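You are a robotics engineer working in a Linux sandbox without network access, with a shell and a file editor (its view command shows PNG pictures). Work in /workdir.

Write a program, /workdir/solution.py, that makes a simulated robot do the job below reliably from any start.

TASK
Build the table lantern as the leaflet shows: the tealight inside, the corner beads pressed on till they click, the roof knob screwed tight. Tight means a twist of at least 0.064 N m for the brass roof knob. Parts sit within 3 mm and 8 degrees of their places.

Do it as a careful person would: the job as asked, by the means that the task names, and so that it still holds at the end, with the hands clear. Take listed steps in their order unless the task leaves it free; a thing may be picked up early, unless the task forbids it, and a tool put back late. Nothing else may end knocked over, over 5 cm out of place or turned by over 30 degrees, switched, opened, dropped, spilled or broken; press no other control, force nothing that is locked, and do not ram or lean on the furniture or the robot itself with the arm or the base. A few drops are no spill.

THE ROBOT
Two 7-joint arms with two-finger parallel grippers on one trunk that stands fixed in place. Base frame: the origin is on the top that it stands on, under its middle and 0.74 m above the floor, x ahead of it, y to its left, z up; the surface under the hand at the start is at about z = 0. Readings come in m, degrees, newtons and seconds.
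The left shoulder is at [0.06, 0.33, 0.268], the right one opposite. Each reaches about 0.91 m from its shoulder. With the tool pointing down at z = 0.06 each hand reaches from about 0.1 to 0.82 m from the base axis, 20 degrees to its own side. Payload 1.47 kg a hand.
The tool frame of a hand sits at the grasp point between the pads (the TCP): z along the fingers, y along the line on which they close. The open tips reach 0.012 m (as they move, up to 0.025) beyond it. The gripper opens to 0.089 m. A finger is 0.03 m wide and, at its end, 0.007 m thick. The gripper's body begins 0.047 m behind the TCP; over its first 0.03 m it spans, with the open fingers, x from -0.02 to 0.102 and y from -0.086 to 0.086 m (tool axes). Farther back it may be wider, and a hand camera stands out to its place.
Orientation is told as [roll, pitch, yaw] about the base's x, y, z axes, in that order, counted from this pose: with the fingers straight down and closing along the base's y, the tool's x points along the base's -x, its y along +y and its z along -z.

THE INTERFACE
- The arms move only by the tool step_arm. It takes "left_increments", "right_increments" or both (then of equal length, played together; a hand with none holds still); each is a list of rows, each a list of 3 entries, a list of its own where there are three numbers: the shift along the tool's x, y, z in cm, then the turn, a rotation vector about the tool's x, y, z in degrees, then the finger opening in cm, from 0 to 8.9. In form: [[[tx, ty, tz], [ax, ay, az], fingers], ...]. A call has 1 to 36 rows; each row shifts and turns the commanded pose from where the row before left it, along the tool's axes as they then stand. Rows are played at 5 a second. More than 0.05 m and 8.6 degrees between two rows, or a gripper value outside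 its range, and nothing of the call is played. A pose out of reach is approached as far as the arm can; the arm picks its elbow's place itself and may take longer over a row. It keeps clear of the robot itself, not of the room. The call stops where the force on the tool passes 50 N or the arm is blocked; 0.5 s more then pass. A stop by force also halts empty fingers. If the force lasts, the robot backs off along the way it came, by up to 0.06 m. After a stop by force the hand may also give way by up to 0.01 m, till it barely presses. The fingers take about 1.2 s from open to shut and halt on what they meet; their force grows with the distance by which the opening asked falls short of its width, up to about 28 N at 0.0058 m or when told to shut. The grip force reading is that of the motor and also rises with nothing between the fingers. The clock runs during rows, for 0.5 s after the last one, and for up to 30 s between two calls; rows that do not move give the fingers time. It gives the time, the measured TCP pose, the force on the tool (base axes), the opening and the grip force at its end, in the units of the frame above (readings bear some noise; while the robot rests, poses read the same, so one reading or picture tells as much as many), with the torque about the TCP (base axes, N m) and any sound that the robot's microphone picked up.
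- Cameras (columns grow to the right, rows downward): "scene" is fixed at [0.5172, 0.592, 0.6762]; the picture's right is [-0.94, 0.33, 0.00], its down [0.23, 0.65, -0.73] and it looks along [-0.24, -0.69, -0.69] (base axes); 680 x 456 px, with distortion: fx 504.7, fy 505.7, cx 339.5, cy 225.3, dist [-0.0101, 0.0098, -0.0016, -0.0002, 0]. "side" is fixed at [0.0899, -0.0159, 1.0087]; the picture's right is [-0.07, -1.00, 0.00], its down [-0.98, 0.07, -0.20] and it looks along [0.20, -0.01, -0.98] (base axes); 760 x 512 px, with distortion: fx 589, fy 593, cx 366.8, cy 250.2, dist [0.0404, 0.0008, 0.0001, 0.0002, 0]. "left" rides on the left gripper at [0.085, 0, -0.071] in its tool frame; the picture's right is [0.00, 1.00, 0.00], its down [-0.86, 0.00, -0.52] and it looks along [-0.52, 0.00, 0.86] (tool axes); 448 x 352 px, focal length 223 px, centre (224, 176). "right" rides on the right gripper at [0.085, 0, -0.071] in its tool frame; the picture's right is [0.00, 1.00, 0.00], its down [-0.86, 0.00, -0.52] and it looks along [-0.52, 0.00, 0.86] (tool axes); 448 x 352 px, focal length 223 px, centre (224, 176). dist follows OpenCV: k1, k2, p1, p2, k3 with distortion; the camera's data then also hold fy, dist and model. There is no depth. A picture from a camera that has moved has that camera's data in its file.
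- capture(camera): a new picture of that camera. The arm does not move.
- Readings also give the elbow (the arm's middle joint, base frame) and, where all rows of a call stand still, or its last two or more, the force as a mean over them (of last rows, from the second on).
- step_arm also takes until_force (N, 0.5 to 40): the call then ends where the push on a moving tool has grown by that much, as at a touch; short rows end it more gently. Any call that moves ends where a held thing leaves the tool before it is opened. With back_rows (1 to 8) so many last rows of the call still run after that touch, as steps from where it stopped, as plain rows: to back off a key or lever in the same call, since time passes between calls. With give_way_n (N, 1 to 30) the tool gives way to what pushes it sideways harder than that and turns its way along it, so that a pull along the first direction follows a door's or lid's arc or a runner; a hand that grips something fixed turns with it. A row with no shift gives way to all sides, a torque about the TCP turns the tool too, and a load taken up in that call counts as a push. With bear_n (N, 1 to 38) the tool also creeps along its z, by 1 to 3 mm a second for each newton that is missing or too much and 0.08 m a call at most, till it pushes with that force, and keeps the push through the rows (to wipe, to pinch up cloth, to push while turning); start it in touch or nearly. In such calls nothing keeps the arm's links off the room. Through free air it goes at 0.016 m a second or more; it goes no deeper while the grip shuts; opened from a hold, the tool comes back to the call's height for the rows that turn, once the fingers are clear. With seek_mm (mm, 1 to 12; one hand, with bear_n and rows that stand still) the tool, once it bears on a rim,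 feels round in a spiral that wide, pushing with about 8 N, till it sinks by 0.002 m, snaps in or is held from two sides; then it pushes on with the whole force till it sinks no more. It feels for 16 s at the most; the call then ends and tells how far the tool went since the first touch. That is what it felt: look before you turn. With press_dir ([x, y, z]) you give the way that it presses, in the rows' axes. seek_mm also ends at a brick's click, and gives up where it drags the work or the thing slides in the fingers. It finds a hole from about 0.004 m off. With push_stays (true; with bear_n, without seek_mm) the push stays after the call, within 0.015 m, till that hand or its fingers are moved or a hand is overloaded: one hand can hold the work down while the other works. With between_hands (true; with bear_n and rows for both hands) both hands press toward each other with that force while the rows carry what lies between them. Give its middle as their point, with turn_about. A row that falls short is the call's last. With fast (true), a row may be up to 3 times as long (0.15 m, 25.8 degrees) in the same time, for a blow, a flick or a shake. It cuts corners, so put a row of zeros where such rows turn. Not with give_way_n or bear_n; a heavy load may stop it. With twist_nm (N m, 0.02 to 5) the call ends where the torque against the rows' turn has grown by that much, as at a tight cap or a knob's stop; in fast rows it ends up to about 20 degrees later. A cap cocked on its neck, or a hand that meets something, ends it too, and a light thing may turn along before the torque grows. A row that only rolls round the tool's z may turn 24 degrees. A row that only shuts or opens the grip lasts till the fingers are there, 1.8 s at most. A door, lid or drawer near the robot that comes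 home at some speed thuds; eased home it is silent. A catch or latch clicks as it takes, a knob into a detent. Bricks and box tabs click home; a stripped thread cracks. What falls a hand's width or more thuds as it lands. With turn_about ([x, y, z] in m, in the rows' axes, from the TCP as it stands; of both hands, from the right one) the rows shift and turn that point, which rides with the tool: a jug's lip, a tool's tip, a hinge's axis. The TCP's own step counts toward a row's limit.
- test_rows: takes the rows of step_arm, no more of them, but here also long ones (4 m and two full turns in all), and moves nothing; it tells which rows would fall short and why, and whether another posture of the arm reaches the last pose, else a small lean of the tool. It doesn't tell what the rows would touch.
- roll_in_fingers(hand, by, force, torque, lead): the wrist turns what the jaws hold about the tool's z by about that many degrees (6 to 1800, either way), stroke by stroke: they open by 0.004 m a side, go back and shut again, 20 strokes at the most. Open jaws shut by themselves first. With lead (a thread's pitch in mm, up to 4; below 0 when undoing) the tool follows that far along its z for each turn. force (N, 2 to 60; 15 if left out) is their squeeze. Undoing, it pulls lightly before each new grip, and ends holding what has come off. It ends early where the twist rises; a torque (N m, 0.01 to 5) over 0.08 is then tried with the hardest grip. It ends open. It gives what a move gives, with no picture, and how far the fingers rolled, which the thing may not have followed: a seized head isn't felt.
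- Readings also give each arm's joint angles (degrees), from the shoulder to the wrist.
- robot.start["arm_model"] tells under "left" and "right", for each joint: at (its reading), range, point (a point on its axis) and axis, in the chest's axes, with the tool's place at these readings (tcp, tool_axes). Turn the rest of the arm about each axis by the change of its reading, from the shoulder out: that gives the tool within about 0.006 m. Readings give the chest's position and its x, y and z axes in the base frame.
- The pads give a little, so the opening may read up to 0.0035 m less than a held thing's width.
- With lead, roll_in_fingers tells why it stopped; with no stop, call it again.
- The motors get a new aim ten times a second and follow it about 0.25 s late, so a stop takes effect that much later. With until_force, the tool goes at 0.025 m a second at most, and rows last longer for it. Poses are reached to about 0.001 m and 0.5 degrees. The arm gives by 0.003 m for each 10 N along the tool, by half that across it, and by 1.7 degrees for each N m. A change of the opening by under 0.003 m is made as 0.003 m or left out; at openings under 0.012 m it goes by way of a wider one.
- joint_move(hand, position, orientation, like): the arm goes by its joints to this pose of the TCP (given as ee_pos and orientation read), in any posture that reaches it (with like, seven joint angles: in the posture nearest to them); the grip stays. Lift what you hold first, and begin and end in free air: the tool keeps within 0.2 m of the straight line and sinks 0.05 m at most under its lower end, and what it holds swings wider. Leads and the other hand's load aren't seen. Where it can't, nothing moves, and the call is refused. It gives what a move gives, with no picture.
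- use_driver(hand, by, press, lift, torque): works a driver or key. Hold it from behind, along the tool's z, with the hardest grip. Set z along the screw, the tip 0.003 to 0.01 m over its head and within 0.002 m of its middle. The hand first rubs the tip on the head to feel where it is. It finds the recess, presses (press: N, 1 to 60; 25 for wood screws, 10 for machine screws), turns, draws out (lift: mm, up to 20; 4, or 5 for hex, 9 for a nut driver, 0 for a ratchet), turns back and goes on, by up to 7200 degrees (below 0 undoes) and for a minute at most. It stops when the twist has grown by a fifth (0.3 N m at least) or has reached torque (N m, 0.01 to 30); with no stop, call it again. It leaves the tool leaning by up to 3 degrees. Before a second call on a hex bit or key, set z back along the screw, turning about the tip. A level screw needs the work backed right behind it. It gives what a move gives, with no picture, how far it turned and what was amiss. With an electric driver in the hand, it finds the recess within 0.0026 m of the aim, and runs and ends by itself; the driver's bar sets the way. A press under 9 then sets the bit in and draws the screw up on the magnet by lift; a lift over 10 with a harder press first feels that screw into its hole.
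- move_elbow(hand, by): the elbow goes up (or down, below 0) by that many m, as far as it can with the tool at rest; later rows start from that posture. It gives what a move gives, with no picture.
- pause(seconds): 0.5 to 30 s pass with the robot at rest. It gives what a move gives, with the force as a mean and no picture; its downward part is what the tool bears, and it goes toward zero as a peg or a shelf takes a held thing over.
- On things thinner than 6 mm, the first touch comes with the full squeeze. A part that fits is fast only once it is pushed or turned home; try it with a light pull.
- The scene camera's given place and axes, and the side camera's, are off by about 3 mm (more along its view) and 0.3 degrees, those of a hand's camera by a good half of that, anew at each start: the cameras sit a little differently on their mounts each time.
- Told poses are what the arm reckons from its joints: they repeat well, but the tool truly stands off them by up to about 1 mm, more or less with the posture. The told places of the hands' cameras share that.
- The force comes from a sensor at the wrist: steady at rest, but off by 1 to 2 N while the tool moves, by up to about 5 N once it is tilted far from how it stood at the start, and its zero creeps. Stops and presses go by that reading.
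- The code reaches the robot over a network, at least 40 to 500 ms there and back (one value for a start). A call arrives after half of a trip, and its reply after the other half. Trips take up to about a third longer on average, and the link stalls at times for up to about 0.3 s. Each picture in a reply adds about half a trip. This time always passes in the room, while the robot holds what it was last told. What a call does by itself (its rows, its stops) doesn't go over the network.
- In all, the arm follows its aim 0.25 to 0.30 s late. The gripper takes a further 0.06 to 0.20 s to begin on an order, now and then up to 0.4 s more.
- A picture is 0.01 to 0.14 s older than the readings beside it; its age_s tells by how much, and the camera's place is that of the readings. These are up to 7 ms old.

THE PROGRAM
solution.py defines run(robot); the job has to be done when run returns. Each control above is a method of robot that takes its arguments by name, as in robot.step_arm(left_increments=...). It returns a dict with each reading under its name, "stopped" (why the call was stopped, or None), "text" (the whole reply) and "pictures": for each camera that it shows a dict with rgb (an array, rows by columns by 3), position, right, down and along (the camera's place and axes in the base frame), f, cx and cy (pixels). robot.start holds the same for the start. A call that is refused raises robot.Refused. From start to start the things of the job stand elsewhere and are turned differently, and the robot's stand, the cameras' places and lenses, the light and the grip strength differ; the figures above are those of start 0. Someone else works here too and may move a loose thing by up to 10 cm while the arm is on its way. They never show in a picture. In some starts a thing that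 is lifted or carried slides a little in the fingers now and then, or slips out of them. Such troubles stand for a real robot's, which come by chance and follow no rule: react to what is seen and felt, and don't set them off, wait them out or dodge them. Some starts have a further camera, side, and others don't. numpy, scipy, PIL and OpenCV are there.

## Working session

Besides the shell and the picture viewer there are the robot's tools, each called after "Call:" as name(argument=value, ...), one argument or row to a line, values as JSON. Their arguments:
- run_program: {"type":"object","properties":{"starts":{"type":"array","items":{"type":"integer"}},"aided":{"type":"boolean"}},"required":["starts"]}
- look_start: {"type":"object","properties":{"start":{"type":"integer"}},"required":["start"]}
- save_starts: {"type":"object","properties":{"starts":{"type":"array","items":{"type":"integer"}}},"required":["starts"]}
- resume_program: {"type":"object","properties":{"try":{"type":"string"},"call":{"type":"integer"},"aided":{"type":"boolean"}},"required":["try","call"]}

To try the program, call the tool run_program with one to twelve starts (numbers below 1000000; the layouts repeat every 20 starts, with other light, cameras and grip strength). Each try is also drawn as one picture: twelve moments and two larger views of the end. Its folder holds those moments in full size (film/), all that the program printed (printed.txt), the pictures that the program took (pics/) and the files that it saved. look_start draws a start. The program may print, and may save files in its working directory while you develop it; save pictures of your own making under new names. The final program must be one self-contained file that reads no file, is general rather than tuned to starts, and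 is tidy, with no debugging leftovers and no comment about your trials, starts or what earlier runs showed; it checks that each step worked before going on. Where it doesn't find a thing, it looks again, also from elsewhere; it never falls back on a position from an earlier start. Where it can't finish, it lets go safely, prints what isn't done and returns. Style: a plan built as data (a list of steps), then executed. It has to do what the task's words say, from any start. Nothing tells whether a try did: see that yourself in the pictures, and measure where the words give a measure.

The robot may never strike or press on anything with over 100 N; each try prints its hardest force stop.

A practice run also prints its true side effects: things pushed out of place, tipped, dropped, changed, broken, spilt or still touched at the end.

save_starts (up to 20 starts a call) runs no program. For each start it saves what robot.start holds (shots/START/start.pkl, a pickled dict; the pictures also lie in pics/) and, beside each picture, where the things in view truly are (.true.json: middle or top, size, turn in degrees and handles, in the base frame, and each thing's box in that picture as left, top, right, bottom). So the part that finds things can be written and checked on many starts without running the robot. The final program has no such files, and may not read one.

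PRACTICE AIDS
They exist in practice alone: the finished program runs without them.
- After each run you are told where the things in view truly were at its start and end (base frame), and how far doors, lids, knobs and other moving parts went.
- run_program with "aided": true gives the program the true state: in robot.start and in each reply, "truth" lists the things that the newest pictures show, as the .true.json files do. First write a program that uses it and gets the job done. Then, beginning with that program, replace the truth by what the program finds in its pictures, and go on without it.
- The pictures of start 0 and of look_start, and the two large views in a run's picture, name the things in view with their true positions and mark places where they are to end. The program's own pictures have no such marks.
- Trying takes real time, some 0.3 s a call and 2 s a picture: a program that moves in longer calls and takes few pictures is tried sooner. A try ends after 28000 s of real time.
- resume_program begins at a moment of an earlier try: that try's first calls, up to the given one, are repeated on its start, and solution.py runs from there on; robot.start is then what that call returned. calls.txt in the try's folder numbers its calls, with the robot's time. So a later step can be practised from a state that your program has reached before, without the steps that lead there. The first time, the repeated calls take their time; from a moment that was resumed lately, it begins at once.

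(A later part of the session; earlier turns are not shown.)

```bash
cd /workdir && cat src/e_find.py src/f_bench.py
```

```text
# ---------------------------------------------------------------- finding by colour

CELL, RIM = 3.0, 80
GRID = lattice(np.arange(-60 - RIM * CELL, 720 + RIM * CELL, CELL),
               np.arange(-700 - RIM * CELL, 460 + RIM * CELL, CELL), 0)
GRID = GRID.reshape(-1, len(set(GRID[:, 0])), 3)
PLACES = GRID[RIM:-RIM, RIM:-RIM]


def shares(layers, points):
    """For each place on the table, the share of the points that fall on set cells of their layers."""
    rows, columns = PLACES.shape[:2]
    total = np.zeros((rows, columns), np.uint8)
    for (x, y), layer in zip(np.rint(points[:, :2] / CELL).astype(int) + RIM, layers):
        total += layer[y:y + rows, x:x + columns]
    return total.astype(np.float32) / len(points)


def likeness(kind, views):
    """For each place the turn at which the pictures show the kind's signs best, and how well.

    Felt that any picture shows through the part speaks against it.
    """
    @functools.cache
    def seen(view, z):
        return view.colours[view.spots(GRID + (z + kind.rest) * UP)]

    @functools.cache
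    def layer(view, z, colours, wanted):
        return np.uint8((seen(view, z) > 0) & ((seen(view, z) & bits_of(colours) > 0) == wanted))

    def share(view, yaw, points, colours, wanted=True):
        return shares([layer(view, round(z), colours, wanted) for z in points[:, 2]], points @ rz(yaw).T)

    body, results = kind.signs[0][0], []
    for yaw in kind.turns:
        scores = [np.prod([share(view, yaw, *sign) / np.maximum(share(view, yaw, sign[0], "any"), .8)
                           for sign in kind.signs], 0) for view in views]
        sightings = sum(share(view, yaw, body, "any") for view in views)
        see_through = np.max([share(view, yaw, body, "felt") for view in views], 0)
        results.append((np.max(scores, 0) + sum(scores) / np.maximum(sightings, 1)) / 2 * (1 - see_through))
    return np.take(kind.turns, np.argmax(results, 0)), np.max(results, 0)


def candidates(kind, views, most):
    """The poses at which the pictures show the kind's colours best, each with its likeness."""
    yaws, scores = (a.ravel() for a in likeness(kind, views))
    places = PLACES.reshape(-1, 3) + kind.rest * UP
    for _ in range(most):
        best = scores.argmax()
        if scores[best] < .2:
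            return
        distance = np.linalg.norm(places - places[best], axis=1)
        weight = np.maximum(scores - .85 * scores[best], 0) * (distance < 10)
        yield upright(*(weight @ places / weight.sum()), yaws[best]), scores[best]
        scores[distance < 22] = 0


def evidence(kind, view, known):
    """For each pixel how much it speaks for a part: a patch of its colours, not too wide, that no known thing explains."""
    own = np.uint8(view.colours & bits_of(kind.signs[0][1]) > 0)
    width = max(kind.grip.width, 2 * np.median(kind.solid[0, 4])) * view.focal / view.camera.p[2]
    wide = cv2.morphologyEx(own, cv2.MORPH_OPEN, np.ones((int(2.5 * width) | 1,) * 2))
    felt, explained = view.colours & bits_of("felt") > 0, view.covered(known[heights(known)[1] > 15]) | (wide > 0)
    return cv2.GaussianBlur(np.select([felt, view.colours == 0, explained], [-1, 0, .3 * own - .15], 1.5 * own - .5), (0, 0), .8)


def tumbles(kind, views, known, most):
    """The poses, in any stance, in which a part covers the most evidence. A swarm of guesses climbs to them."""
    maps, chance = [evidence(kind, view, known) for view in views], np.random.default_rng(0)
    body = chance.permutation(kind.body)[:80] - kind.middle
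    faces = np.prod(np.ptp(kind.body, axis=0) + 3) / (np.ptp(kind.body, axis=0) + 3)

    def score(places, turns):
        points, total = places[:, None] + body @ turns.swapaxes(1, 2), 0
        for view, layer in zip(views, maps):
            sight = (places - view.camera.p)[:, None] @ turns
            area = abs(sight[:, 0]) @ faces / np.maximum(np.linalg.norm(sight, axis=(1, 2)), 100) ** 3
            total += layer[view.spots(points)].mean(1) * area * view.camera.p[2] ** 2 / faces.max()
        return total / len(views) - .02 * np.maximum(-points[..., 2].min(1), 0)

    room = np.vstack([TABLE + z * UP for z in (5, 18, 35, 60, 95, 128)])
    weight = np.maximum(sum(layer[view.spots(room)] for view, layer in zip(views, maps)), 1e-2) ** 3
    turns = Rotation.random(8000, random_state=0).as_matrix()
    places = chance.choice(room, 8000, p=weight / weight.sum()) - (turns @ chance.choice(body, 8000)[..., None])[..., 0]
    scores = score(places, turns)
    for size in np.geomspace(1, .06, 90):
        keep = np.argsort(-scores)[:600]
        places, turns, scores = places[keep], turns[keep], scores[keep]
        steps = size * chance.normal(size=(600, 6)) * chance.random((600, 1))
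        trial = places + 14 * steps[:, :3], Rotation.from_rotvec(.6 * steps[:, 3:]).as_matrix() @ turns
        gain = score(*trial) - scores
        for now, then in zip((places, turns, scores), (*trial, scores + gain)):
            now[gain > 0] = then[gain > 0]
    for _ in range(most):
        best = scores.argmax()
        if scores[best] > .05:
            yield Pose(places[best], turns[best] if kind.symmetry else None) @ Pose(-kind.middle)
        scores[np.linalg.norm(places - places[best], axis=1) < 12] = 0


def groove_turn(view, post):
    """The quarter turn that makes a post's -x and -y the sides that show a notch in its top."""
    side = np.vstack([lattice((-8.6, -7), (-.9, .9), 100), lattice(-7.5, (-5.5, 5.5), 100)])
    colours = view.samples(post.at([side @ rz(turn).T for turn in (0, 90, 180, 270)]))
    plain = colours[:, 4:].mean(1, keepdims=True)
    notch = np.sort(np.linalg.norm(colours[:, :4] - plain, axis=2))[:, 2:].mean(1) / np.linalg.norm(plain, axis=(1, 2))
    return 90 * np.argmax(notch + np.roll(notch, -1))


HOLE_AXES = np.array([rz(bearing) @ rot((0, tilt, 0)) for tilt in range(0, 121, 8) for bearing in range(0, 360, 8)])


def hole_way(views, part):
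    """The way in which a ball's dark hole faces, or None if no picture shows it."""
    flat = part.kind.radius - 1.5
    middle, dark, seen = part.pose.at(part.kind.middle), 0, 0
    for view in views:
        light = view.samples(middle + np.vstack([on_ring(.8, flat, 4), on_ring(4, flat, 8)]) @ HOLE_AXES.swapaxes(1, 2))
        light = light.sum(2) + 30
        weight = np.clip(3 * HOLE_AXES[:, :, 2] @ (view.camera.p - middle) / norm(view.camera.p - middle) - .9, 0, 1)
        dark, seen = dark + weight * (1 - light[:, :4].mean(1) / np.sort(light[:, 4:])[:, 1]), seen + weight
    score = dark / np.maximum(seen, 1)
    return HOLE_AXES[np.argmax(score), :, 2] if np.max(score) > .2 else None


def as_it_lies(kind, pose, views):
    """The part that fills a shape, with what the pictures tell about which way up it is."""
    if kind.radius:
        part = Part(kind, Pose(pose.at(kind.middle) - kind.middle))
        return replace(part, hole=hole_way(views, part))
    if kind.motif and pose.lean > 15:
        spots = [[kind.motif, vec(*kind.motif) * (-1, 1, 1)]]
        pose = max((pose, kind.turned(pose, (0, 180, 0))),
                   key=lambda pose: sum(view.samples(pose.at(spots)).min(2).sum() for view in views))
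    return Part(kind, pose if pose.lean > 2 else upright(*pose.p, pose.yaw))


# ---------------------------------------------------------------- what is where

TRAVEL, LOOKOUT = 260.0, 380.0
ARM_FOOT = np.concatenate([column(64, (0, 12)), column(56, (0, 330))])
WALL = box((730, 760), (-900, 900), (0, 900))
FIXTURES = np.concatenate([box((-300, 900), (-900, 900), (-20, 0)), WALL, column(50, (0, 70)),
                           box((-110, 60), (-28, 28), (70, 105)), box((-120, 25), (-22, 22), (105, 500)),
                           placed(ARM_FOOT, upright(60, 330)), placed(ARM_FOOT, upright(60, -330))])
SHOULDERS = np.concatenate([placed(column(100, (0, 400)), upright(60, y)) for y in (330, -330)])


def standing(kind, pose):
    return upright(*pose.p[:2], kind.rest, pose.yaw if kind.symmetry else 0)


class Bench:
    """The parts on the table, and the lantern with what is built into it, in its own frame."""

    def __init__(self):
        self.views, self.loose, self.lantern = [], [], None
        self.built = [Part(BASE, Pose())]

    def solid(self, without=None):
        lantern = [placed(solid_of(self.built), self.lantern)] if self.lantern else []
        return np.concatenate([FIXTURES, solid_of([part for part in self.loose if part is not without])] + lantern)

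    def lantern_edges(self, eye):
        edges = edges_of([part for part in self.built if part.kind in (BASE, POST, FRAME)], self.built)(eye)
        return edges[~hidden(edges[:, 0], eye, grown(solid_of(self.built), -.6))]

    def find(self, kind, views, count=1, enough=.3):
        """The likeliest parts of a kind in the pictures, apart from the things that are known."""
        known, found = grown(self.solid()[1:], 3), []
        for pose, likeness in candidates(kind, views, count + 10):
            if not inside(pose.at([(0, 0, 5)]), known).any() and len(found) < count + 3:
                pose, share = max((fit(kind.edges_in_rack, pose.nudged((0, 0, 0, *turn)), [view],
                                       (4, 4, 0, kind.lean, 0, 5)) for view in views for turn in kind.stances),
                                  key=lambda result: result[1])
                found.append((likeness * share, Part(kind, standing(kind, pose))))
        found.sort(key=lambda result: -result[0])
        return [part for score, part in found[:count] if score > enough]

    def locate(self, kind, views, guesses, enough):
        """The likeliest part of a kind that may lie anywhere and any way round, or None."""
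        known, best = self.solid()[1:], None
        guesses = [*guesses, *(part.pose for part in self.find(kind, views, enough=.2))]
        plain = [(guess.nudged((0, 0, 0, *turn)), (4, 4, 1, kind.lean, .3, 5), .15)
                 for guess in guesses if guess.lean < 8 for turn in kind.stances]
        tumbled = [(kind.turned(kind.turned(guess, turn), (180 * (guess.lean > 90), 0, 0)), (4, 4, 4, 5, 5, 5), 0)
                   for guess in (*guesses, *tumbles(kind, views, grown(known, 2), 5)) for turn in kind.alike]
        for guess, spread, bonus in plain + tumbled:
            seeing = [view for view in views if view.sees(guess.at(kind.body[::3]), grown(known, -2)).mean() > .5]
            if len(seeing) > len(views) // 4:
                spread = vec(*spread) * np.repeat((1, kind.symmetry > 0), 3)
                pose, share = fit(kind.edges_at(guess), guess, seeing, spread, (6, 4, 3, 2, 1.5), grown(known, -.6))
                if share * (1 + bonus) > enough and inside(pose.at(kind.body), grown(self.solid(), -2)).mean() < .1:
                    best, enough = as_it_lies(kind, pose, seeing), share * (1 + bonus)
        return best

    def cluttered(self, points):
        """Which points no survey picture shows against bare felt."""
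        return ~np.any([view.shows(points, "felt")[0] for view in self.views], 0)

    def clutter(self, tool, opening, below):
        """How many corners of the gripper, of those below a height, are not over bare felt."""
        points = tool.at(hull(opening))
        return self.cluttered(points[points[:, 2] < below]).sum()

    def free_spots(self):
        """Places on the bare felt, the roomiest first."""
        spots = lattice(np.arange(160, 480, 20), np.arange(-520, 280, 20), 0)
        known, room = self.solid()[1:], np.zeros(len(spots))
        for radius in range(10, 100, 10):
            points = (spots[:, None] + on_ring(radius, 3)).reshape(-1, 3)
            free = ~(self.cluttered(points) | inside(points, grown(known, 5))).reshape(len(spots), -1).any(1)
            room[free & (room == radius - 10)] = radius
        return [(spots[k], room[k]) for k in np.argsort(-room, kind="stable")]


# ---------------------------------------------------------------- choosing grips

RAILS = 1.3    # the gap between finger tips that roll a ball, in its radii
MEETING_PLACES = lattice((280, 400), (-130, 0, 130), 230)


def twins(kind, pose):
    """The poses in which a part looks the same as in this one."""
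    return [pose @ upright(0, 0, 0, turn) for turn in range(0, 360, kind.symmetry or 30)]


def holds(part, grip):
    """The poses of the tool, in a part's frame, in which it can hold the part without reaching under it."""
    down = -np.sign(part.pose.R[2]) * (np.arange(3) == np.argmax(abs(part.pose.R[2])))
    ends = np.concatenate([corners(block) for block in fingers(grip.width)])
    for tilt, twin, turn in itertools.product(grip.tilts, twins(part.kind, Pose()), grip.turns):
        aside = 8 + .75 * grip.inset
        rise = (16 - aside) * np.sin(np.radians(abs(tilt))) + grip.inset * np.cos(np.radians(tilt))
        lean = Pose(R=rot((0, tilt, 0))) @ Pose((aside * np.sign(tilt), 0, grip.inset - tip_reach(grip.width)))
        hold = twin @ tool_down(*grip.tips, turn).shifted(rise * UP) @ lean
        yield hold.shifted(down * min(0, 1 + max(part.kind.body @ down) - max(hold.at(ends) @ down)))


def nearest_hold(part, grip, tool):
    seen = part.pose.inverse() @ tool
    return max(holds(part, grip), key=lambda hold: np.sum(seen.R * hold.R) - norm(seen.p - hold.p) / 1000)


def way_out(tool):
    """The steepest way along the pads, in which the fingers go to a part and draw it out."""
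    way = UP - tool.R[2, 1] * tool.R[:, 1]
    return way / norm(way)


def room_for(tool, solid, obstacles):
    """The gap between a solid that rides on the tool and the obstacles that rise beside it."""
    solid = placed(solid, tool)
    near = np.linalg.norm((obstacles[:, 0] - tool.p)[:, :2], axis=1) < 230 + np.linalg.norm(obstacles[:, 4], axis=1)
    return gap(solid, obstacles[near & (heights(obstacles)[1] > heights(solid)[0].min() + 3)])


def effort(hand, tool, opening, obstacles):
    """How awkward it is to come down from the height of travel to a pose; infinite if it can't be done."""
    margin = min(hand.margin(tool), hand.margin(tool.at_height(TRAVEL)))
    wrist = hand.wrist(tool)
    if margin < 0 or abs(wrist) > 152 or tilt_of(tool) > 63 or any(tool.near(pose, 25, 8) for pose in hand.barred):
        return np.inf
    room = room_for(tool, gripper(opening), np.concatenate([obstacles, SHOULDERS]))
    if room < 2.5 or heights(placed(gripper(opening)[len(fingers(opening)):], tool))[0].min() < 14:
        return np.inf
    from_other_arm = norm((tool.p - hand.shoulder * (1, -1, 1))[:2])
    return (.015 * max(0, 50 - margin) ** 2 + .4 * max(0, 14 - room) ** 2 + max(0, 250 - from_other_arm)
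            + .2 * max(0, abs(wrist) - 120) + .02 * abs(wrist - hand.joints[6]))


def best_seating(hand, kind, hold, seat, obstacles):
    """The least effort with which a hand can bring a part to its seat, and the tool's pose there."""
    return least((effort(hand, twin @ hold, kind.grip.opening, obstacles), twin @ hold) for twin in twins(kind, seat))


def best_meeting(bench, giver, taker, load, seat):
    """The effort, and the poses of both tools, with which a part best changes hands so that it can be fitted."""
    kind, obstacles, options = load.kind, bench.solid(), [(np.inf, None, None)]
    given, body = load.pose.inverse(), gripper(load.grip.opening)
    for hold in holds(Part(kind, Pose()), replace(kind.grip, tilts=(0,))):
        if gap(placed(gripper(kind.grip.opening), hold), placed(body, given)) > 4:
            onward = min(best_seating(taker, kind, hold, seat, obstacles)[0], 300)
            apart = np.cross(UP, given.R[:, 2]) / norm(given.R[:2, 2]) * tilt_of(given)
            for place, yaw, share in itertools.product(MEETING_PLACES, range(0, 360, 20), (.35, .5)):
                pose = Pose(place, rz(yaw) @ rot(share * apart))
                give, take = pose @ given, pose @ hold
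                if giver.sign * (take.R - give.R)[1, 2] > .8 * norm((take.R - give.R)[:, 2]):
                    cost = effort(giver, give, load.grip.opening, obstacles) + effort(taker, take, kind.grip.opening, obstacles)
                    options.append((cost + onward + max(0, 130 - norm((place - bench.lantern.p)[:2])) / 4, give, take))
    return least(options)


def pick_options(bench, hands, part, grips):
    """Effort, hand, grip and hold for each way to pick a part up, the easiest first."""
    obstacles, options = bench.solid(without=part), []
    for grip, (rank, hand) in itertools.product(grips, enumerate(hands)):
        for hold in holds(part, grip):
            tool = part.pose @ hold
            cost = effort(hand, tool, grip.opening, obstacles)
            if cost < np.inf:
                cost += .5 * bench.clutter(tool, grip.opening, 200) + 1.5 * tilt_of(tool) + 12 * rank
                cost += 60 * hidden(tool.at([(0, 0, PAD)]), tool.at(CAMERA), obstacles[1:])[0]
                options.append((cost, hand, grip, hold))
    return sorted(options, key=lambda option: option[0])


def best_carry(bench, hands, part, seat):
    """Effort, hand, grip and hold with which a part best goes straight to its seat."""
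    obstacles, best = bench.solid(without=part), (np.inf,)
    for cost, hand, grip, hold in pick_options(bench, hands, part, [part.kind.grip] * (part.hole is None))[:40]:
        if cost < best[0]:
            best = least([best, (cost + best_seating(hand, part.kind, hold, seat, obstacles)[0], hand, grip, hold)])
    return best


def best_relay(bench, hands, part, seat=None):
    """Effort, hand, grip and hold with which a part is best picked up, to be put down or handed over."""
    kind, best = part.kind, (np.inf,)
    for cost, hand, grip, hold in pick_options(bench, hands, part, (replace(kind.grip, tilts=TILTS), *kind.spares))[:12]:
        if seat and grip in kind.spares and cost < best[0]:
            taker = next(other for other in hands if other is not hand)
            cost += min(best_meeting(bench, hand, taker, Load(kind, hold.inverse(), grip=grip), seat)[0], 500)
        best = least([best, (cost, hand, grip, hold)])
    return best


def handier_end(bench, hands, post):
    """Either end of a lying post can count as its top; gives the pose in which it is easier to pick up."""
    others = copy.copy(bench)
    others.loose = [part for part in bench.loose if part is not post]
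    return min(post.pose, POST.turned(post.pose, (180, 0, 0)), key=lambda pose: best_relay(others, hands, Part(POST, pose))[0])


def seat_effort(bench, hands, kind, seat, without):
    """The least effort with which any hand in any hold can bring a part to a seat in the lantern."""
    part, obstacles = Part(kind, bench.lantern @ seat), bench.solid(without)
    return min(effort(hand, part.pose @ hold, kind.grip.opening, obstacles)
               for hold in holds(part, kind.grip) for hand in hands)


def best_stroke(bench, hand, part):
    """Where the finger tips start and end that roll a ball till its hole is underneath; None if there is no room."""
    radius, obstacles, strokes = part.kind.radius, bench.solid(without=part), []
    above_middle = radius * np.sqrt(1 - RAILS ** 2 / 4)
    for bearing in range(0, 360, 15):
        ahead, across = rz(bearing).T[:2]
        angle = np.arctan2(part.hole @ ahead, -part.hole[2]) % (2 * np.pi)
        track = part.pose.p + np.linspace(radius + 6, (angle + 2) * radius, 6)[:, None] * ahead + 3 * UP
        if angle < 3.4 and abs(part.hole @ across) < .16 and not inside(track, grown(obstacles[1:], radius)).any():
            start = part.pose.p - angle * above_middle / 2 * ahead + (radius + above_middle + tip_reach(RAILS * radius)) * UP
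            end = start + angle * (radius + above_middle) * ahead
            for yaw in (bearing, bearing + 180):
                tools = [tool_down(*place, yaw) for place in (start, end)]
                cost = sum(effort(hand, tool, RAILS * radius, obstacles) for tool in tools)
                strokes.append((cost + 150 * abs(part.hole @ across) + 4 * bench.cluttered(track).sum(), tools))
    _, tools = least([(np.inf, None)] + strokes)
    return tools if part.pose.p[2] < 5 else None


def clearing_shift(bench, hands, parts, seat):
    """The shift of the lantern over bare felt after which one of the parts best gets to a seat, or None."""
    trial, options = copy.copy(bench), [(np.inf, None)]
    others, stand = grown(np.concatenate([FIXTURES[1:], solid_of(bench.loose)]), 3), bench.solid()[1:]
    for distance, bearing in itertools.product((30, 60, 100), range(0, 360, 30)):
        shift = rz(bearing) @ (distance, 0, 0)
        swept = np.vstack([bench.lantern.at(on_square(72, 3, 8)) + share * shift for share in (.3, .6, 1)])
        if not inside(swept, others).any() and bench.cluttered(swept[~inside(swept, grown(stand, 25))]).sum() < 3:
            trial.lantern = bench.lantern.shifted(shift)
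            cramped = sum(max(0, 270 - norm((trial.lantern.p - hand.shoulder)[:2])) for hand in hands)
            options.append((min(best_relay(trial, hands, part)[0] for part in parts) + cramped + .4 * distance
                            + seat_effort(trial, hands, parts[0].kind, seat, parts[0]), shift))
    return least(options)[1]
```

```bash
cd /workdir && sed -n 1,400p src/g_job.py
```

```text
# ---------------------------------------------------------------- the work

HOVER, GENTLY, GUARD = 100.0, 4.0, 6.0
SURVEY = {"left": (130, -100), "right": (-20, -250, -480)}
NUDGES = ((0, 0), (0, 0), (.9, 0), (-.9, 0), (0, .9), (0, -.9), (0, 0))
TIGHT = .064


class Job:
    """The robot at the bench. One hand works while the other waits at its side."""

    def __init__(self, robot):
        self.hands = [Hand(robot, side) for side in ("right", "left")]
        self.bench = Bench()

    @property
    def hand(self):
        return self.hands[0]

    @property
    def held(self):
        return self.hand.held

    # ------------------------------------------------ moving

    def go(self, *way, **options):
        """Moves all the way; the last stretch gets a second try, as the arm drifts and feels touches that are none."""
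        hand = self.hand
        stopped = hand.move(*way, **options)
        if way and (stopped and "until_force" in options or not stopped and not hand.pose.near(way[-1], 3, 1.5)):
            self.check_grip()
            stopped = hand.move(way[-1], **options)
        self.check_grip()
        if stopped or (way and not hand.pose.near(way[-1], 4, 2)):
            raise Trouble(stopped or "the arm fell short")

    def check_grip(self):
        if self.held and self.hand.width < self.held.grip.width - 2:
            raise Trouble(f"the {self.held.kind.name} has left the fingers")

    def aloft(self, pose):
        """A pose raised to the height of travel; a load goes no higher than it needs to clear the lantern."""
        height = TRAVEL
        if self.held:
            hanging = pose.p[2] - heights(placed(self.held.solid, pose))[0].min()
            height = heights(solid_of(self.bench.built))[1].max() + 22 + max(hanging, tip_reach(0))
        return pose.at_height(max(pose.p[2], height))

    def route(self, goal):
        """The way up, across and round the shoulder to a pose over the goal; a load goes round the open lantern."""
        hand, obstacles, lantern = self.hand, self.bench.solid(), self.bench.lantern
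        load = np.concatenate([gripper(hand.grip), solid_of([self.held] if self.held else [])])
        start, end = self.aloft(hand.aim), self.aloft(goal)
        a, b = (hand.polar(pose, hand.wrist(pose)) for pose in (start, end))
        bearing, height = np.clip((a[1] + b[1]) / 2, -50, 50), max(a[2], b[2])
        middle = [hand.from_polar(min((a[0] + b[0]) / 2, 380), bearing, height, c[3] + bearing - c[1], *c[4:])
                  for c in (a, (a + b) / 2, b)]
        ways = [[start, end]] * int(abs(a[1] - b[1]) < 40) + [[start, middle[1], end], [start, middle[0], middle[2], end]]
        if self.held:
            sides = [hand.from_polar(norm(out[:2]), heading(out), height, b[3] + heading(out) - b[1], *b[4:])
                     for out in lantern.at(on_ring(140, 0, 8)) - hand.shoulder]
            sides = [side for side in sides if effort(hand, side, hand.grip, obstacles) < 15]
            ways += [[*way[:-1], side, end] for way in ways[:2] for side in sides]

        def merit(way):
            poses = [pose for pose in hand.path(way, 24) if pose.p[2] >= min(start.p[2], end.p[2]) - 1]
            over = sum(max(0, 110 - norm((pose.p - lantern.p)[:2])) for pose in poses) if self.held else 0
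            return min([20] + [room_for(pose, load, obstacles) for pose in poses]) - over / 40 - len(poses) / 20

        return max(ways, key=merit)

    def reaches(self, goal):
        """Asks the robot whether the hand can get to a pose; if not, it is left out of all plans."""
        if not self.hand.reaches(self.route(goal) + [goal]):
            self.hand.barred.append(goal)
        return goal not in self.hand.barred

    def travel(self, goal, grip=None):
        """Goes to a pose, and down to it with care."""
        hand, grip = self.hand, None if self.held else grip
        if not hand.aim.at_height(0).near(goal.at_height(0), 15, 10):
            start, *way = self.route(goal)
            self.go(start)
            self.go(*way, grip=grip)
            if hand.elbow[2] < 400 and hand.margin(way[-1]) > 60:
                hand.do("move_elbow", by=.3)
                self.go(way[-1])
        self.go(goal, grip=grip, **({"until_force": GUARD} if goal.p[2] < hand.aim.p[2] - 1 else {}))

    def rise(self):
        """Goes up to the height of travel, by a step aside where the other arm is in the way."""
        hand = self.hand
        top, aside = hand.aim.at_height(max(hand.aim.p[2], TRAVEL)), vec(25, 25 * hand.sign, 0)
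        hand.move(top, until_force=25)
        if hand.pose.p[2] < top.p[2] - 10:
            hand.move(hand.aim.shifted(aside), top.shifted(aside), until_force=GUARD)

    def park(self):
        self.travel(tool_down(140, 640 * self.hand.sign, LOOKOUT, 160 * self.hand.sign))

    def use(self, hand):
        if hand is not self.hand:
            self.park()
            self.hands.reverse()

    # ------------------------------------------------ looking

    def survey(self, variant=0):
        """Pictures of the whole table; each variant is taken from other places."""
        x, turn = ((320, 0), (230, 30), (400, -30))[variant % 3]
        views = []
        for hand in list(self.hands):
            self.use(hand)
            for y in SURVEY[hand.side]:
                self.travel(tool_down(x, y, LOOKOUT, (90 + turn) * hand.sign), OPEN)
                views.append(hand.look())
        self.bench.views = views
        return views

    def look_over(self, place):
        """Pictures of a place from high above, from two sides."""
        hand = self.hand
        out = place - hand.shoulder
        for wrist in (-60, 60):
            yaw = heading(out) + hand.sign * (wrist + 180)
            self.travel(hand.from_polar(np.clip(norm(out[:2]), 220, 560), heading(out), 40, yaw, 0, 0, 0), OPEN)
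            yield hand.look()

    def outlooks(self, last_seen=None):
        """Sets of pictures: round where a thing was last seen, then of the whole table from ever other places."""
        if last_seen is not None:
            yield list(self.look_over(last_seen))
        for variant in (1, 2, 0):
            yield self.survey(variant)

    def look_round(self, part):
        """Close pictures of a part from all sides, by the hand that has most of them in reach."""
        bench, middle = self.bench, part.pose.at(part.kind.middle)
        obstacles, top = np.concatenate([bench.solid(), part.solid]), heights(part.solid)[1].max()
        offsets = ((60, 75), (60, 120), (0, 120), (-60, 120), (0, 200))[not part.kind.radius:]

        def places(hand):
            for wrist in (-130, -45, 45, 130):
                over = tool_down(*middle[:2], top, heading(middle - hand.shoulder) + hand.sign * (wrist + 180))
                poses = [over.nudged((back, 0, -height, 0, 0, 0)) for back, height in offsets]
                yield [pose for pose in poses
                       if effort(hand, pose, OPEN, obstacles) < 60 and not bench.clutter(pose, OPEN, 115)]

        self.use(max(self.hands, key=lambda hand: sum(min(len(poses), 2) for poses in places(hand))))
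        for poses in places(self.hand):
            if pose := next(filter(self.reaches, poses), None):
                self.travel(pose, OPEN)
                yield self.hand.look()

    def search_stock(self, kind):
        """Looks from other places for a thing that the first survey has missed."""
        for views in self.outlooks():
            for part in self.bench.find(kind, views):
                return part
        raise GiveUp(f"the {kind.name} is nowhere to be seen")

    def search(self, step, last_seen):
        """Finds a step's part wherever it has got to, and makes sure of it from close by."""
        bench, kind = self.bench, step.kind
        for views in self.outlooks(last_seen):
            seat = bench.lantern @ step.seat
            if part := bench.locate(kind, views, [seat], enough=.35):
                close = list(self.look_round(part))
                if part := bench.locate(kind, close if len(close) > 1 else views, [part.pose], enough=.5):
                    return part
        raise GiveUp(f"the {kind.name} is nowhere to be seen")

    def search_lantern(self):
        """Finds the lantern anew, by its base or by its frame, not far from where it was."""
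        before = self.bench.lantern
        for views in self.outlooks(before.p):
            guesses = [upright(*pose.p[:2], 0, before.yaw + wrap(pose.yaw - before.yaw, 90))
                       for kind in (BASE, replace(FRAME, rest=POST_TOP)) for pose, _ in candidates(kind, views, 6)
                       if norm((pose.p - before.p)[:2]) < 220]
            with contextlib.suppress(Missing):
                return self.measure_lantern(views, guesses)
        raise GiveUp("the lantern is nowhere to be seen")

    def measure(self, part, view, doubt):
        """Puts a loose part's pose right from a close picture."""
        kind, askew, blinds = part.kind, part.pose.lean > 0, grown(self.bench.solid(without=part)[1:], -.6)
        edges = kind.edges_at(part.pose)
        shifts, turns = (0, -doubt, doubt) if doubt and not askew else (0,), kind.stances[:1 if askew else None]
        spread = (1, 1, 1, .5, .5, .5) if askew else (3, 3, .2, kind.lean, .3, 4)
        pose, share = max((fit(edges, part.pose.nudged((x, y, 0, *turn)), [view], spread, (5, 3, 2, 1.5), blinds)
                           for x in shifts for y in shifts for turn in turns), key=lambda result: result[1])
        if share < .4:
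            if hidden(part.pose.at(kind.body), view.camera.p, blinds).mean() > .6:
                return
            raise Missing(part)
        if kind is POST and pose.inverse().at(view.camera.p)[2] > 150:
            pose = pose @ upright(0, 0, 0, groove_turn(view, pose))
        part.pose = pose if askew else upright(*pose.p[:2], part.pose.p[2], pose.yaw if kind.symmetry else 0)

    def measure_lantern(self, views, guesses=(), mount_spread=0):
        bench = self.bench
        held = [Part(self.held.kind, self.hand.pose @ self.held.pose)] if self.held else []
        blinds = np.concatenate([FIXTURES[1:], solid_of(bench.loose), grown(solid_of(held), 1)])
        pose, share = max((fit(bench.lantern_edges, guess, views, (3, 3, .6, .15, .15, 2), reaches, blinds, mount_spread)
                           for guess in (standing(BASE, bench.lantern), *guesses)
                           for reaches in ((4, 3, 2, 1.5), (12, 8, 5, 3, 2, 1.5))), key=lambda result: result[1])
        if share < .5:
            raise Missing(bench.built[0])
        bench.lantern = pose

    def measure_held(self, view):
        """Finds how the part lies between the pads, where it may have slid down or swung since it was taken."""
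        kind, pads = self.held.kind, upright(*view.tool.at((0, 0, PAD)), view.tool.yaw)
        part = pads.inverse() @ view.tool @ self.held.taken

        def edges(eye):
            return placed(kind.edges_anywhere(part.inverse().at(eye)), part)

        spread = vec(.6, .4, 2, .2 * kind.swing, kind.swing, .25 * kind.swing)
        pads = fit(edges, pads, [view], spread * (0, 1, 0, 1, 0, 1), (2.5, 1.5))[0]
        samples = edges(pads.inverse().at(view.camera.p))
        slips = [vec(0, 0, -slide, 0, swing, 0) for slide in range(-3, int(self.held.grip.play) + 1)
                 for swing in np.unique(np.linspace(-3.5, 3.5, 15) * kind.swing)]
        slip = max(slips, key=lambda slip: view.agreement(placed(samples, pads.nudged(slip)))
                   - .003 * abs(slip).sum() - .02 * np.count_nonzero(slip))
        pose, share = fit(edges, pads.nudged(slip), [view], spread, (2.5, 2, 1.5))
        if share > .4:
            self.held.pose = view.tool.inverse() @ pose @ part

    def check_seat(self):
        """Looks whether the part that was built in last is in its place, if need be from high above as well."""
        bench, kind = self.bench, self.bench.built[-1].kind
        seat = bench.lantern @ bench.built[-1].pose
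        blinds = grown(placed(solid_of(bench.built[:-1]), bench.lantern), -.6)
        for view in itertools.chain([self.hand.look()], self.look_over(seat.p)):
            if fit(kind.edges_anywhere, seat, [view], (1, 1, .5, .3, .3, 1.5), blinds=blinds)[1] > .5:
                return
        bench.built.pop()
        raise Missing(Part(kind, seat))

    def calibrate(self, hand):
        """Learns how a hand's camera is mounted by looking at the lantern from all round."""
        middle = self.bench.lantern.p
        low = heights(solid_of(self.bench.built))[1].max() + 45
        poses = [tool_down(*middle[:2], height, heading(middle - hand.shoulder) + hand.sign * (wrist + 180))
                 for wrist, height in ((-135, TRAVEL), (-45, low), (45, TRAVEL), (135, low))]
        if hand.calibrated or min(hand.margin(pose) for pose in poses) < 0:
            return
        self.use(hand)
        views = []
        for pose in poses:
            self.travel(pose, grip=OPEN)
            views.append(hand.look())
        self.measure_lantern(views, mount_spread=1.7)
        hand.calibrated = True

    # ------------------------------------------------ handling

    def choose(self, step, parts):
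        """Puts the hand to work that best fetches one of the parts, a fallen one first; gives it, the grip and the hold."""
        bench, hands, seat = self.bench, self.hands, self.bench.lantern @ step.seat
        for _ in range(40):
            options = []
            for part in parts:
                if part.kind is POST and part.pose.lean > 60:
                    part.pose = handier_end(bench, hands, part)
                cost, *way = best_carry(bench, hands, part, seat)
                relay = cost == np.inf or part.pose.lean > 60
                if relay and seat_effort(bench, hands, part.kind, step.seat, part) < np.inf:
                    cost, *way = best_relay(bench, hands, part, seat)
                options += [((part.pose.lean == 0, relay, cost), part, *way)] if cost < np.inf else []
            if not options:
                break
            (_, relay, _), part, hand, grip, hold = least(options)
            self.use(hand)
            goal = best_seating(hand, part.kind, hold, seat, bench.solid(without=part))[1]
            if self.reaches(part.pose @ hold) and (relay or self.reaches(goal)):
                return part, grip, hold
        raise Crowded(parts)

    def make_room(self, step, parts):
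        """Slides the lantern aside, by a rod or a part on its top, till a part and its seat are within reach."""
        bench, options = self.bench, []
        self.survey()
        shift = clearing_shift(bench, self.hands, parts, step.seat)
        others = np.concatenate([FIXTURES, solid_of(bench.loose)])
        for handle in [part for part in bench.built if part.kind in (BASE, POST, FRAME, ROOF) and shift is not None]:
            for hand, hold in itertools.product(self.hands, holds(handle, replace(handle.kind.grip, tilts=(0,)))):
                tool, opening = bench.lantern @ handle.pose @ hold, handle.kind.grip.opening
                cost = (effort(hand, tool, opening, bench.solid()) + effort(hand, tool.shifted(shift), opening, others)
                        + 20 * abs(tool.R[:, 0] @ shift) / norm(shift))
                options += [(cost, hand, opening, handle.pose @ hold)] if cost < np.inf else []
        if not options:
            raise GiveUp("moving the lantern does not bring it within reach")
        _, hand, opening, hold = least(options)
        self.use(hand)
        self.calibrate(hand)
        self.travel((bench.lantern @ hold).shifted(70 * UP), opening)
        self.measure_lantern([hand.look()])
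        self.go(bench.lantern @ hold, until_force=GENTLY)
        self.go(grip=0)
        start = hand.pose
        hand.move(hand.aim.shifted(shift), until_force=15)
        bench.lantern = bench.lantern.shifted((hand.pose.p - start.p) * (1, 1, 0))
        self.go(grip=opening)
        self.go(hand.aim.shifted(70 * UP), until_force=GUARD)
        self.measure_lantern([hand.look()])

    def retrieve(self, step, last_seen=None):
        """Finds a step's part anew. A ball whose hole shows is rolled under the finger tips, as between two rails."""
        for hand in list(self.hands):
            self.calibrate(hand)
        part = self.search(step, last_seen)
        for _ in range(5):
            if part.hole is None or not (stroke := best_stroke(self.bench, self.hand, part)):
                break
            hand, (start, end) = self.hand, stroke
            self.travel(start.shifted(15 * UP), RAILS * part.kind.radius)
            hand.move(start.shifted(-4 * UP), until_force=GENTLY, shift=4.5)
            start = hand.pose.shifted(-1.3 * UP)
            hand.move(start, end.at_height(start.p[2]), until_force=15, shift=4)
            self.go(hand.aim.shifted(30 * UP))
            part = self.search(step, (start.p + end.p) / 2)
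        self.bench.loose.append(part)

    def take(self, step):
        """Picks up a part for the step."""
        bench, kind = self.bench, step.kind
        if not any(part.kind is kind for part in bench.loose):
            self.retrieve(step)
        parts = [part for part in bench.loose if part.kind is kind]
        for _ in range(4):
            part, grip, hold = self.choose(step, parts)
            self.calibrate(self.hand)
            parts, tool = [part], part.pose @ hold
            self.hover(part, grip, tool)
            if tool.near(part.pose @ hold, 12, 8):
                break
        self.grasp(part, grip, tool)
        bench.loose.remove(part)
        self.go(self.hand.aim.shifted(25 * way_out(tool)), until_force=20)
        self.go(self.aloft(self.hand.aim))

    @contextlib.contextmanager
    def heading_for(self, tool):
        """If the hand meets something on its way to a pose, that pose is left out of all plans."""
        self.hand.barred.append(tool)
        yield
        self.hand.barred.remove(tool)

    def hover(self, part, grip, tool):
        with self.heading_for(tool):
            self.travel(tool.shifted(HOVER * way_out(tool)), grip.opening)
        self.measure(part, self.hand.look(), doubt=4)

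    def grasp(self, part, grip, tool):
        """Goes down to a part, takes a last look and shuts the fingers on it."""
        hand, out, by_edges = self.hand, way_out(tool), grip.opening == OPEN
        tool = part.pose @ nearest_hold(part, grip, tool)
        with self.heading_for(tool):
            self.travel(tool.shifted(HOVER * out))
            self.go(tool.shifted(8 * by_edges * out), until_force=GENTLY)
        self.measure(part, hand.look(), doubt=0)
        hold = nearest_hold(part, grip, tool)
        tool = part.pose @ hold
        if by_edges:
            hand.move(tool.shifted(6 * out), tool.shifted(-3 * out), until_force=1.5, shift=2)
        elif not hand.pose.near(tool, 1.3, .8):
            self.go(tool, until_force=GENTLY)
        hand.move(grip=0)
        if abs(hand.width - grip.width) > 2:
            raise Missing(part)
        miss = hand.pose.inverse() @ tool
        taken = Pose(miss.p * (1, 0, 1), rot(turn_of(miss.R) * (0, 1, 0))) @ hold.inverse()
        hand.held = Load(part.kind, taken, None, grip, taken, part.pose, grip == part.kind.grip and part.hole is None)

    def let_go(self, back=45 * UP):
        self.hand.held = None
        self.go(grip=self.hand.width + 17)
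        self.go(self.hand.aim.shifted(back), until_force=GUARD)

    def hand_over(self, step):
        """Has the other hand take the held part in the grip in which it is fitted; tells whether that can be done."""
        (giver, taker), load = self.hands, self.held
        while True:
            cost, give, take = best_meeting(self.bench, giver, taker, load, self.bench.lantern @ step.seat)
            if cost == np.inf:
                return False
            if not taker.reaches([take]):
                taker.barred.append(take)
            elif self.reaches(give):
                break
        self.travel(give)
        part = Part(load.kind, giver.pose @ load.pose)
        self.hands.reverse()
        try:
            self.hover(part, load.kind.grip, take)
            self.grasp(part, load.kind.grip, take)
```

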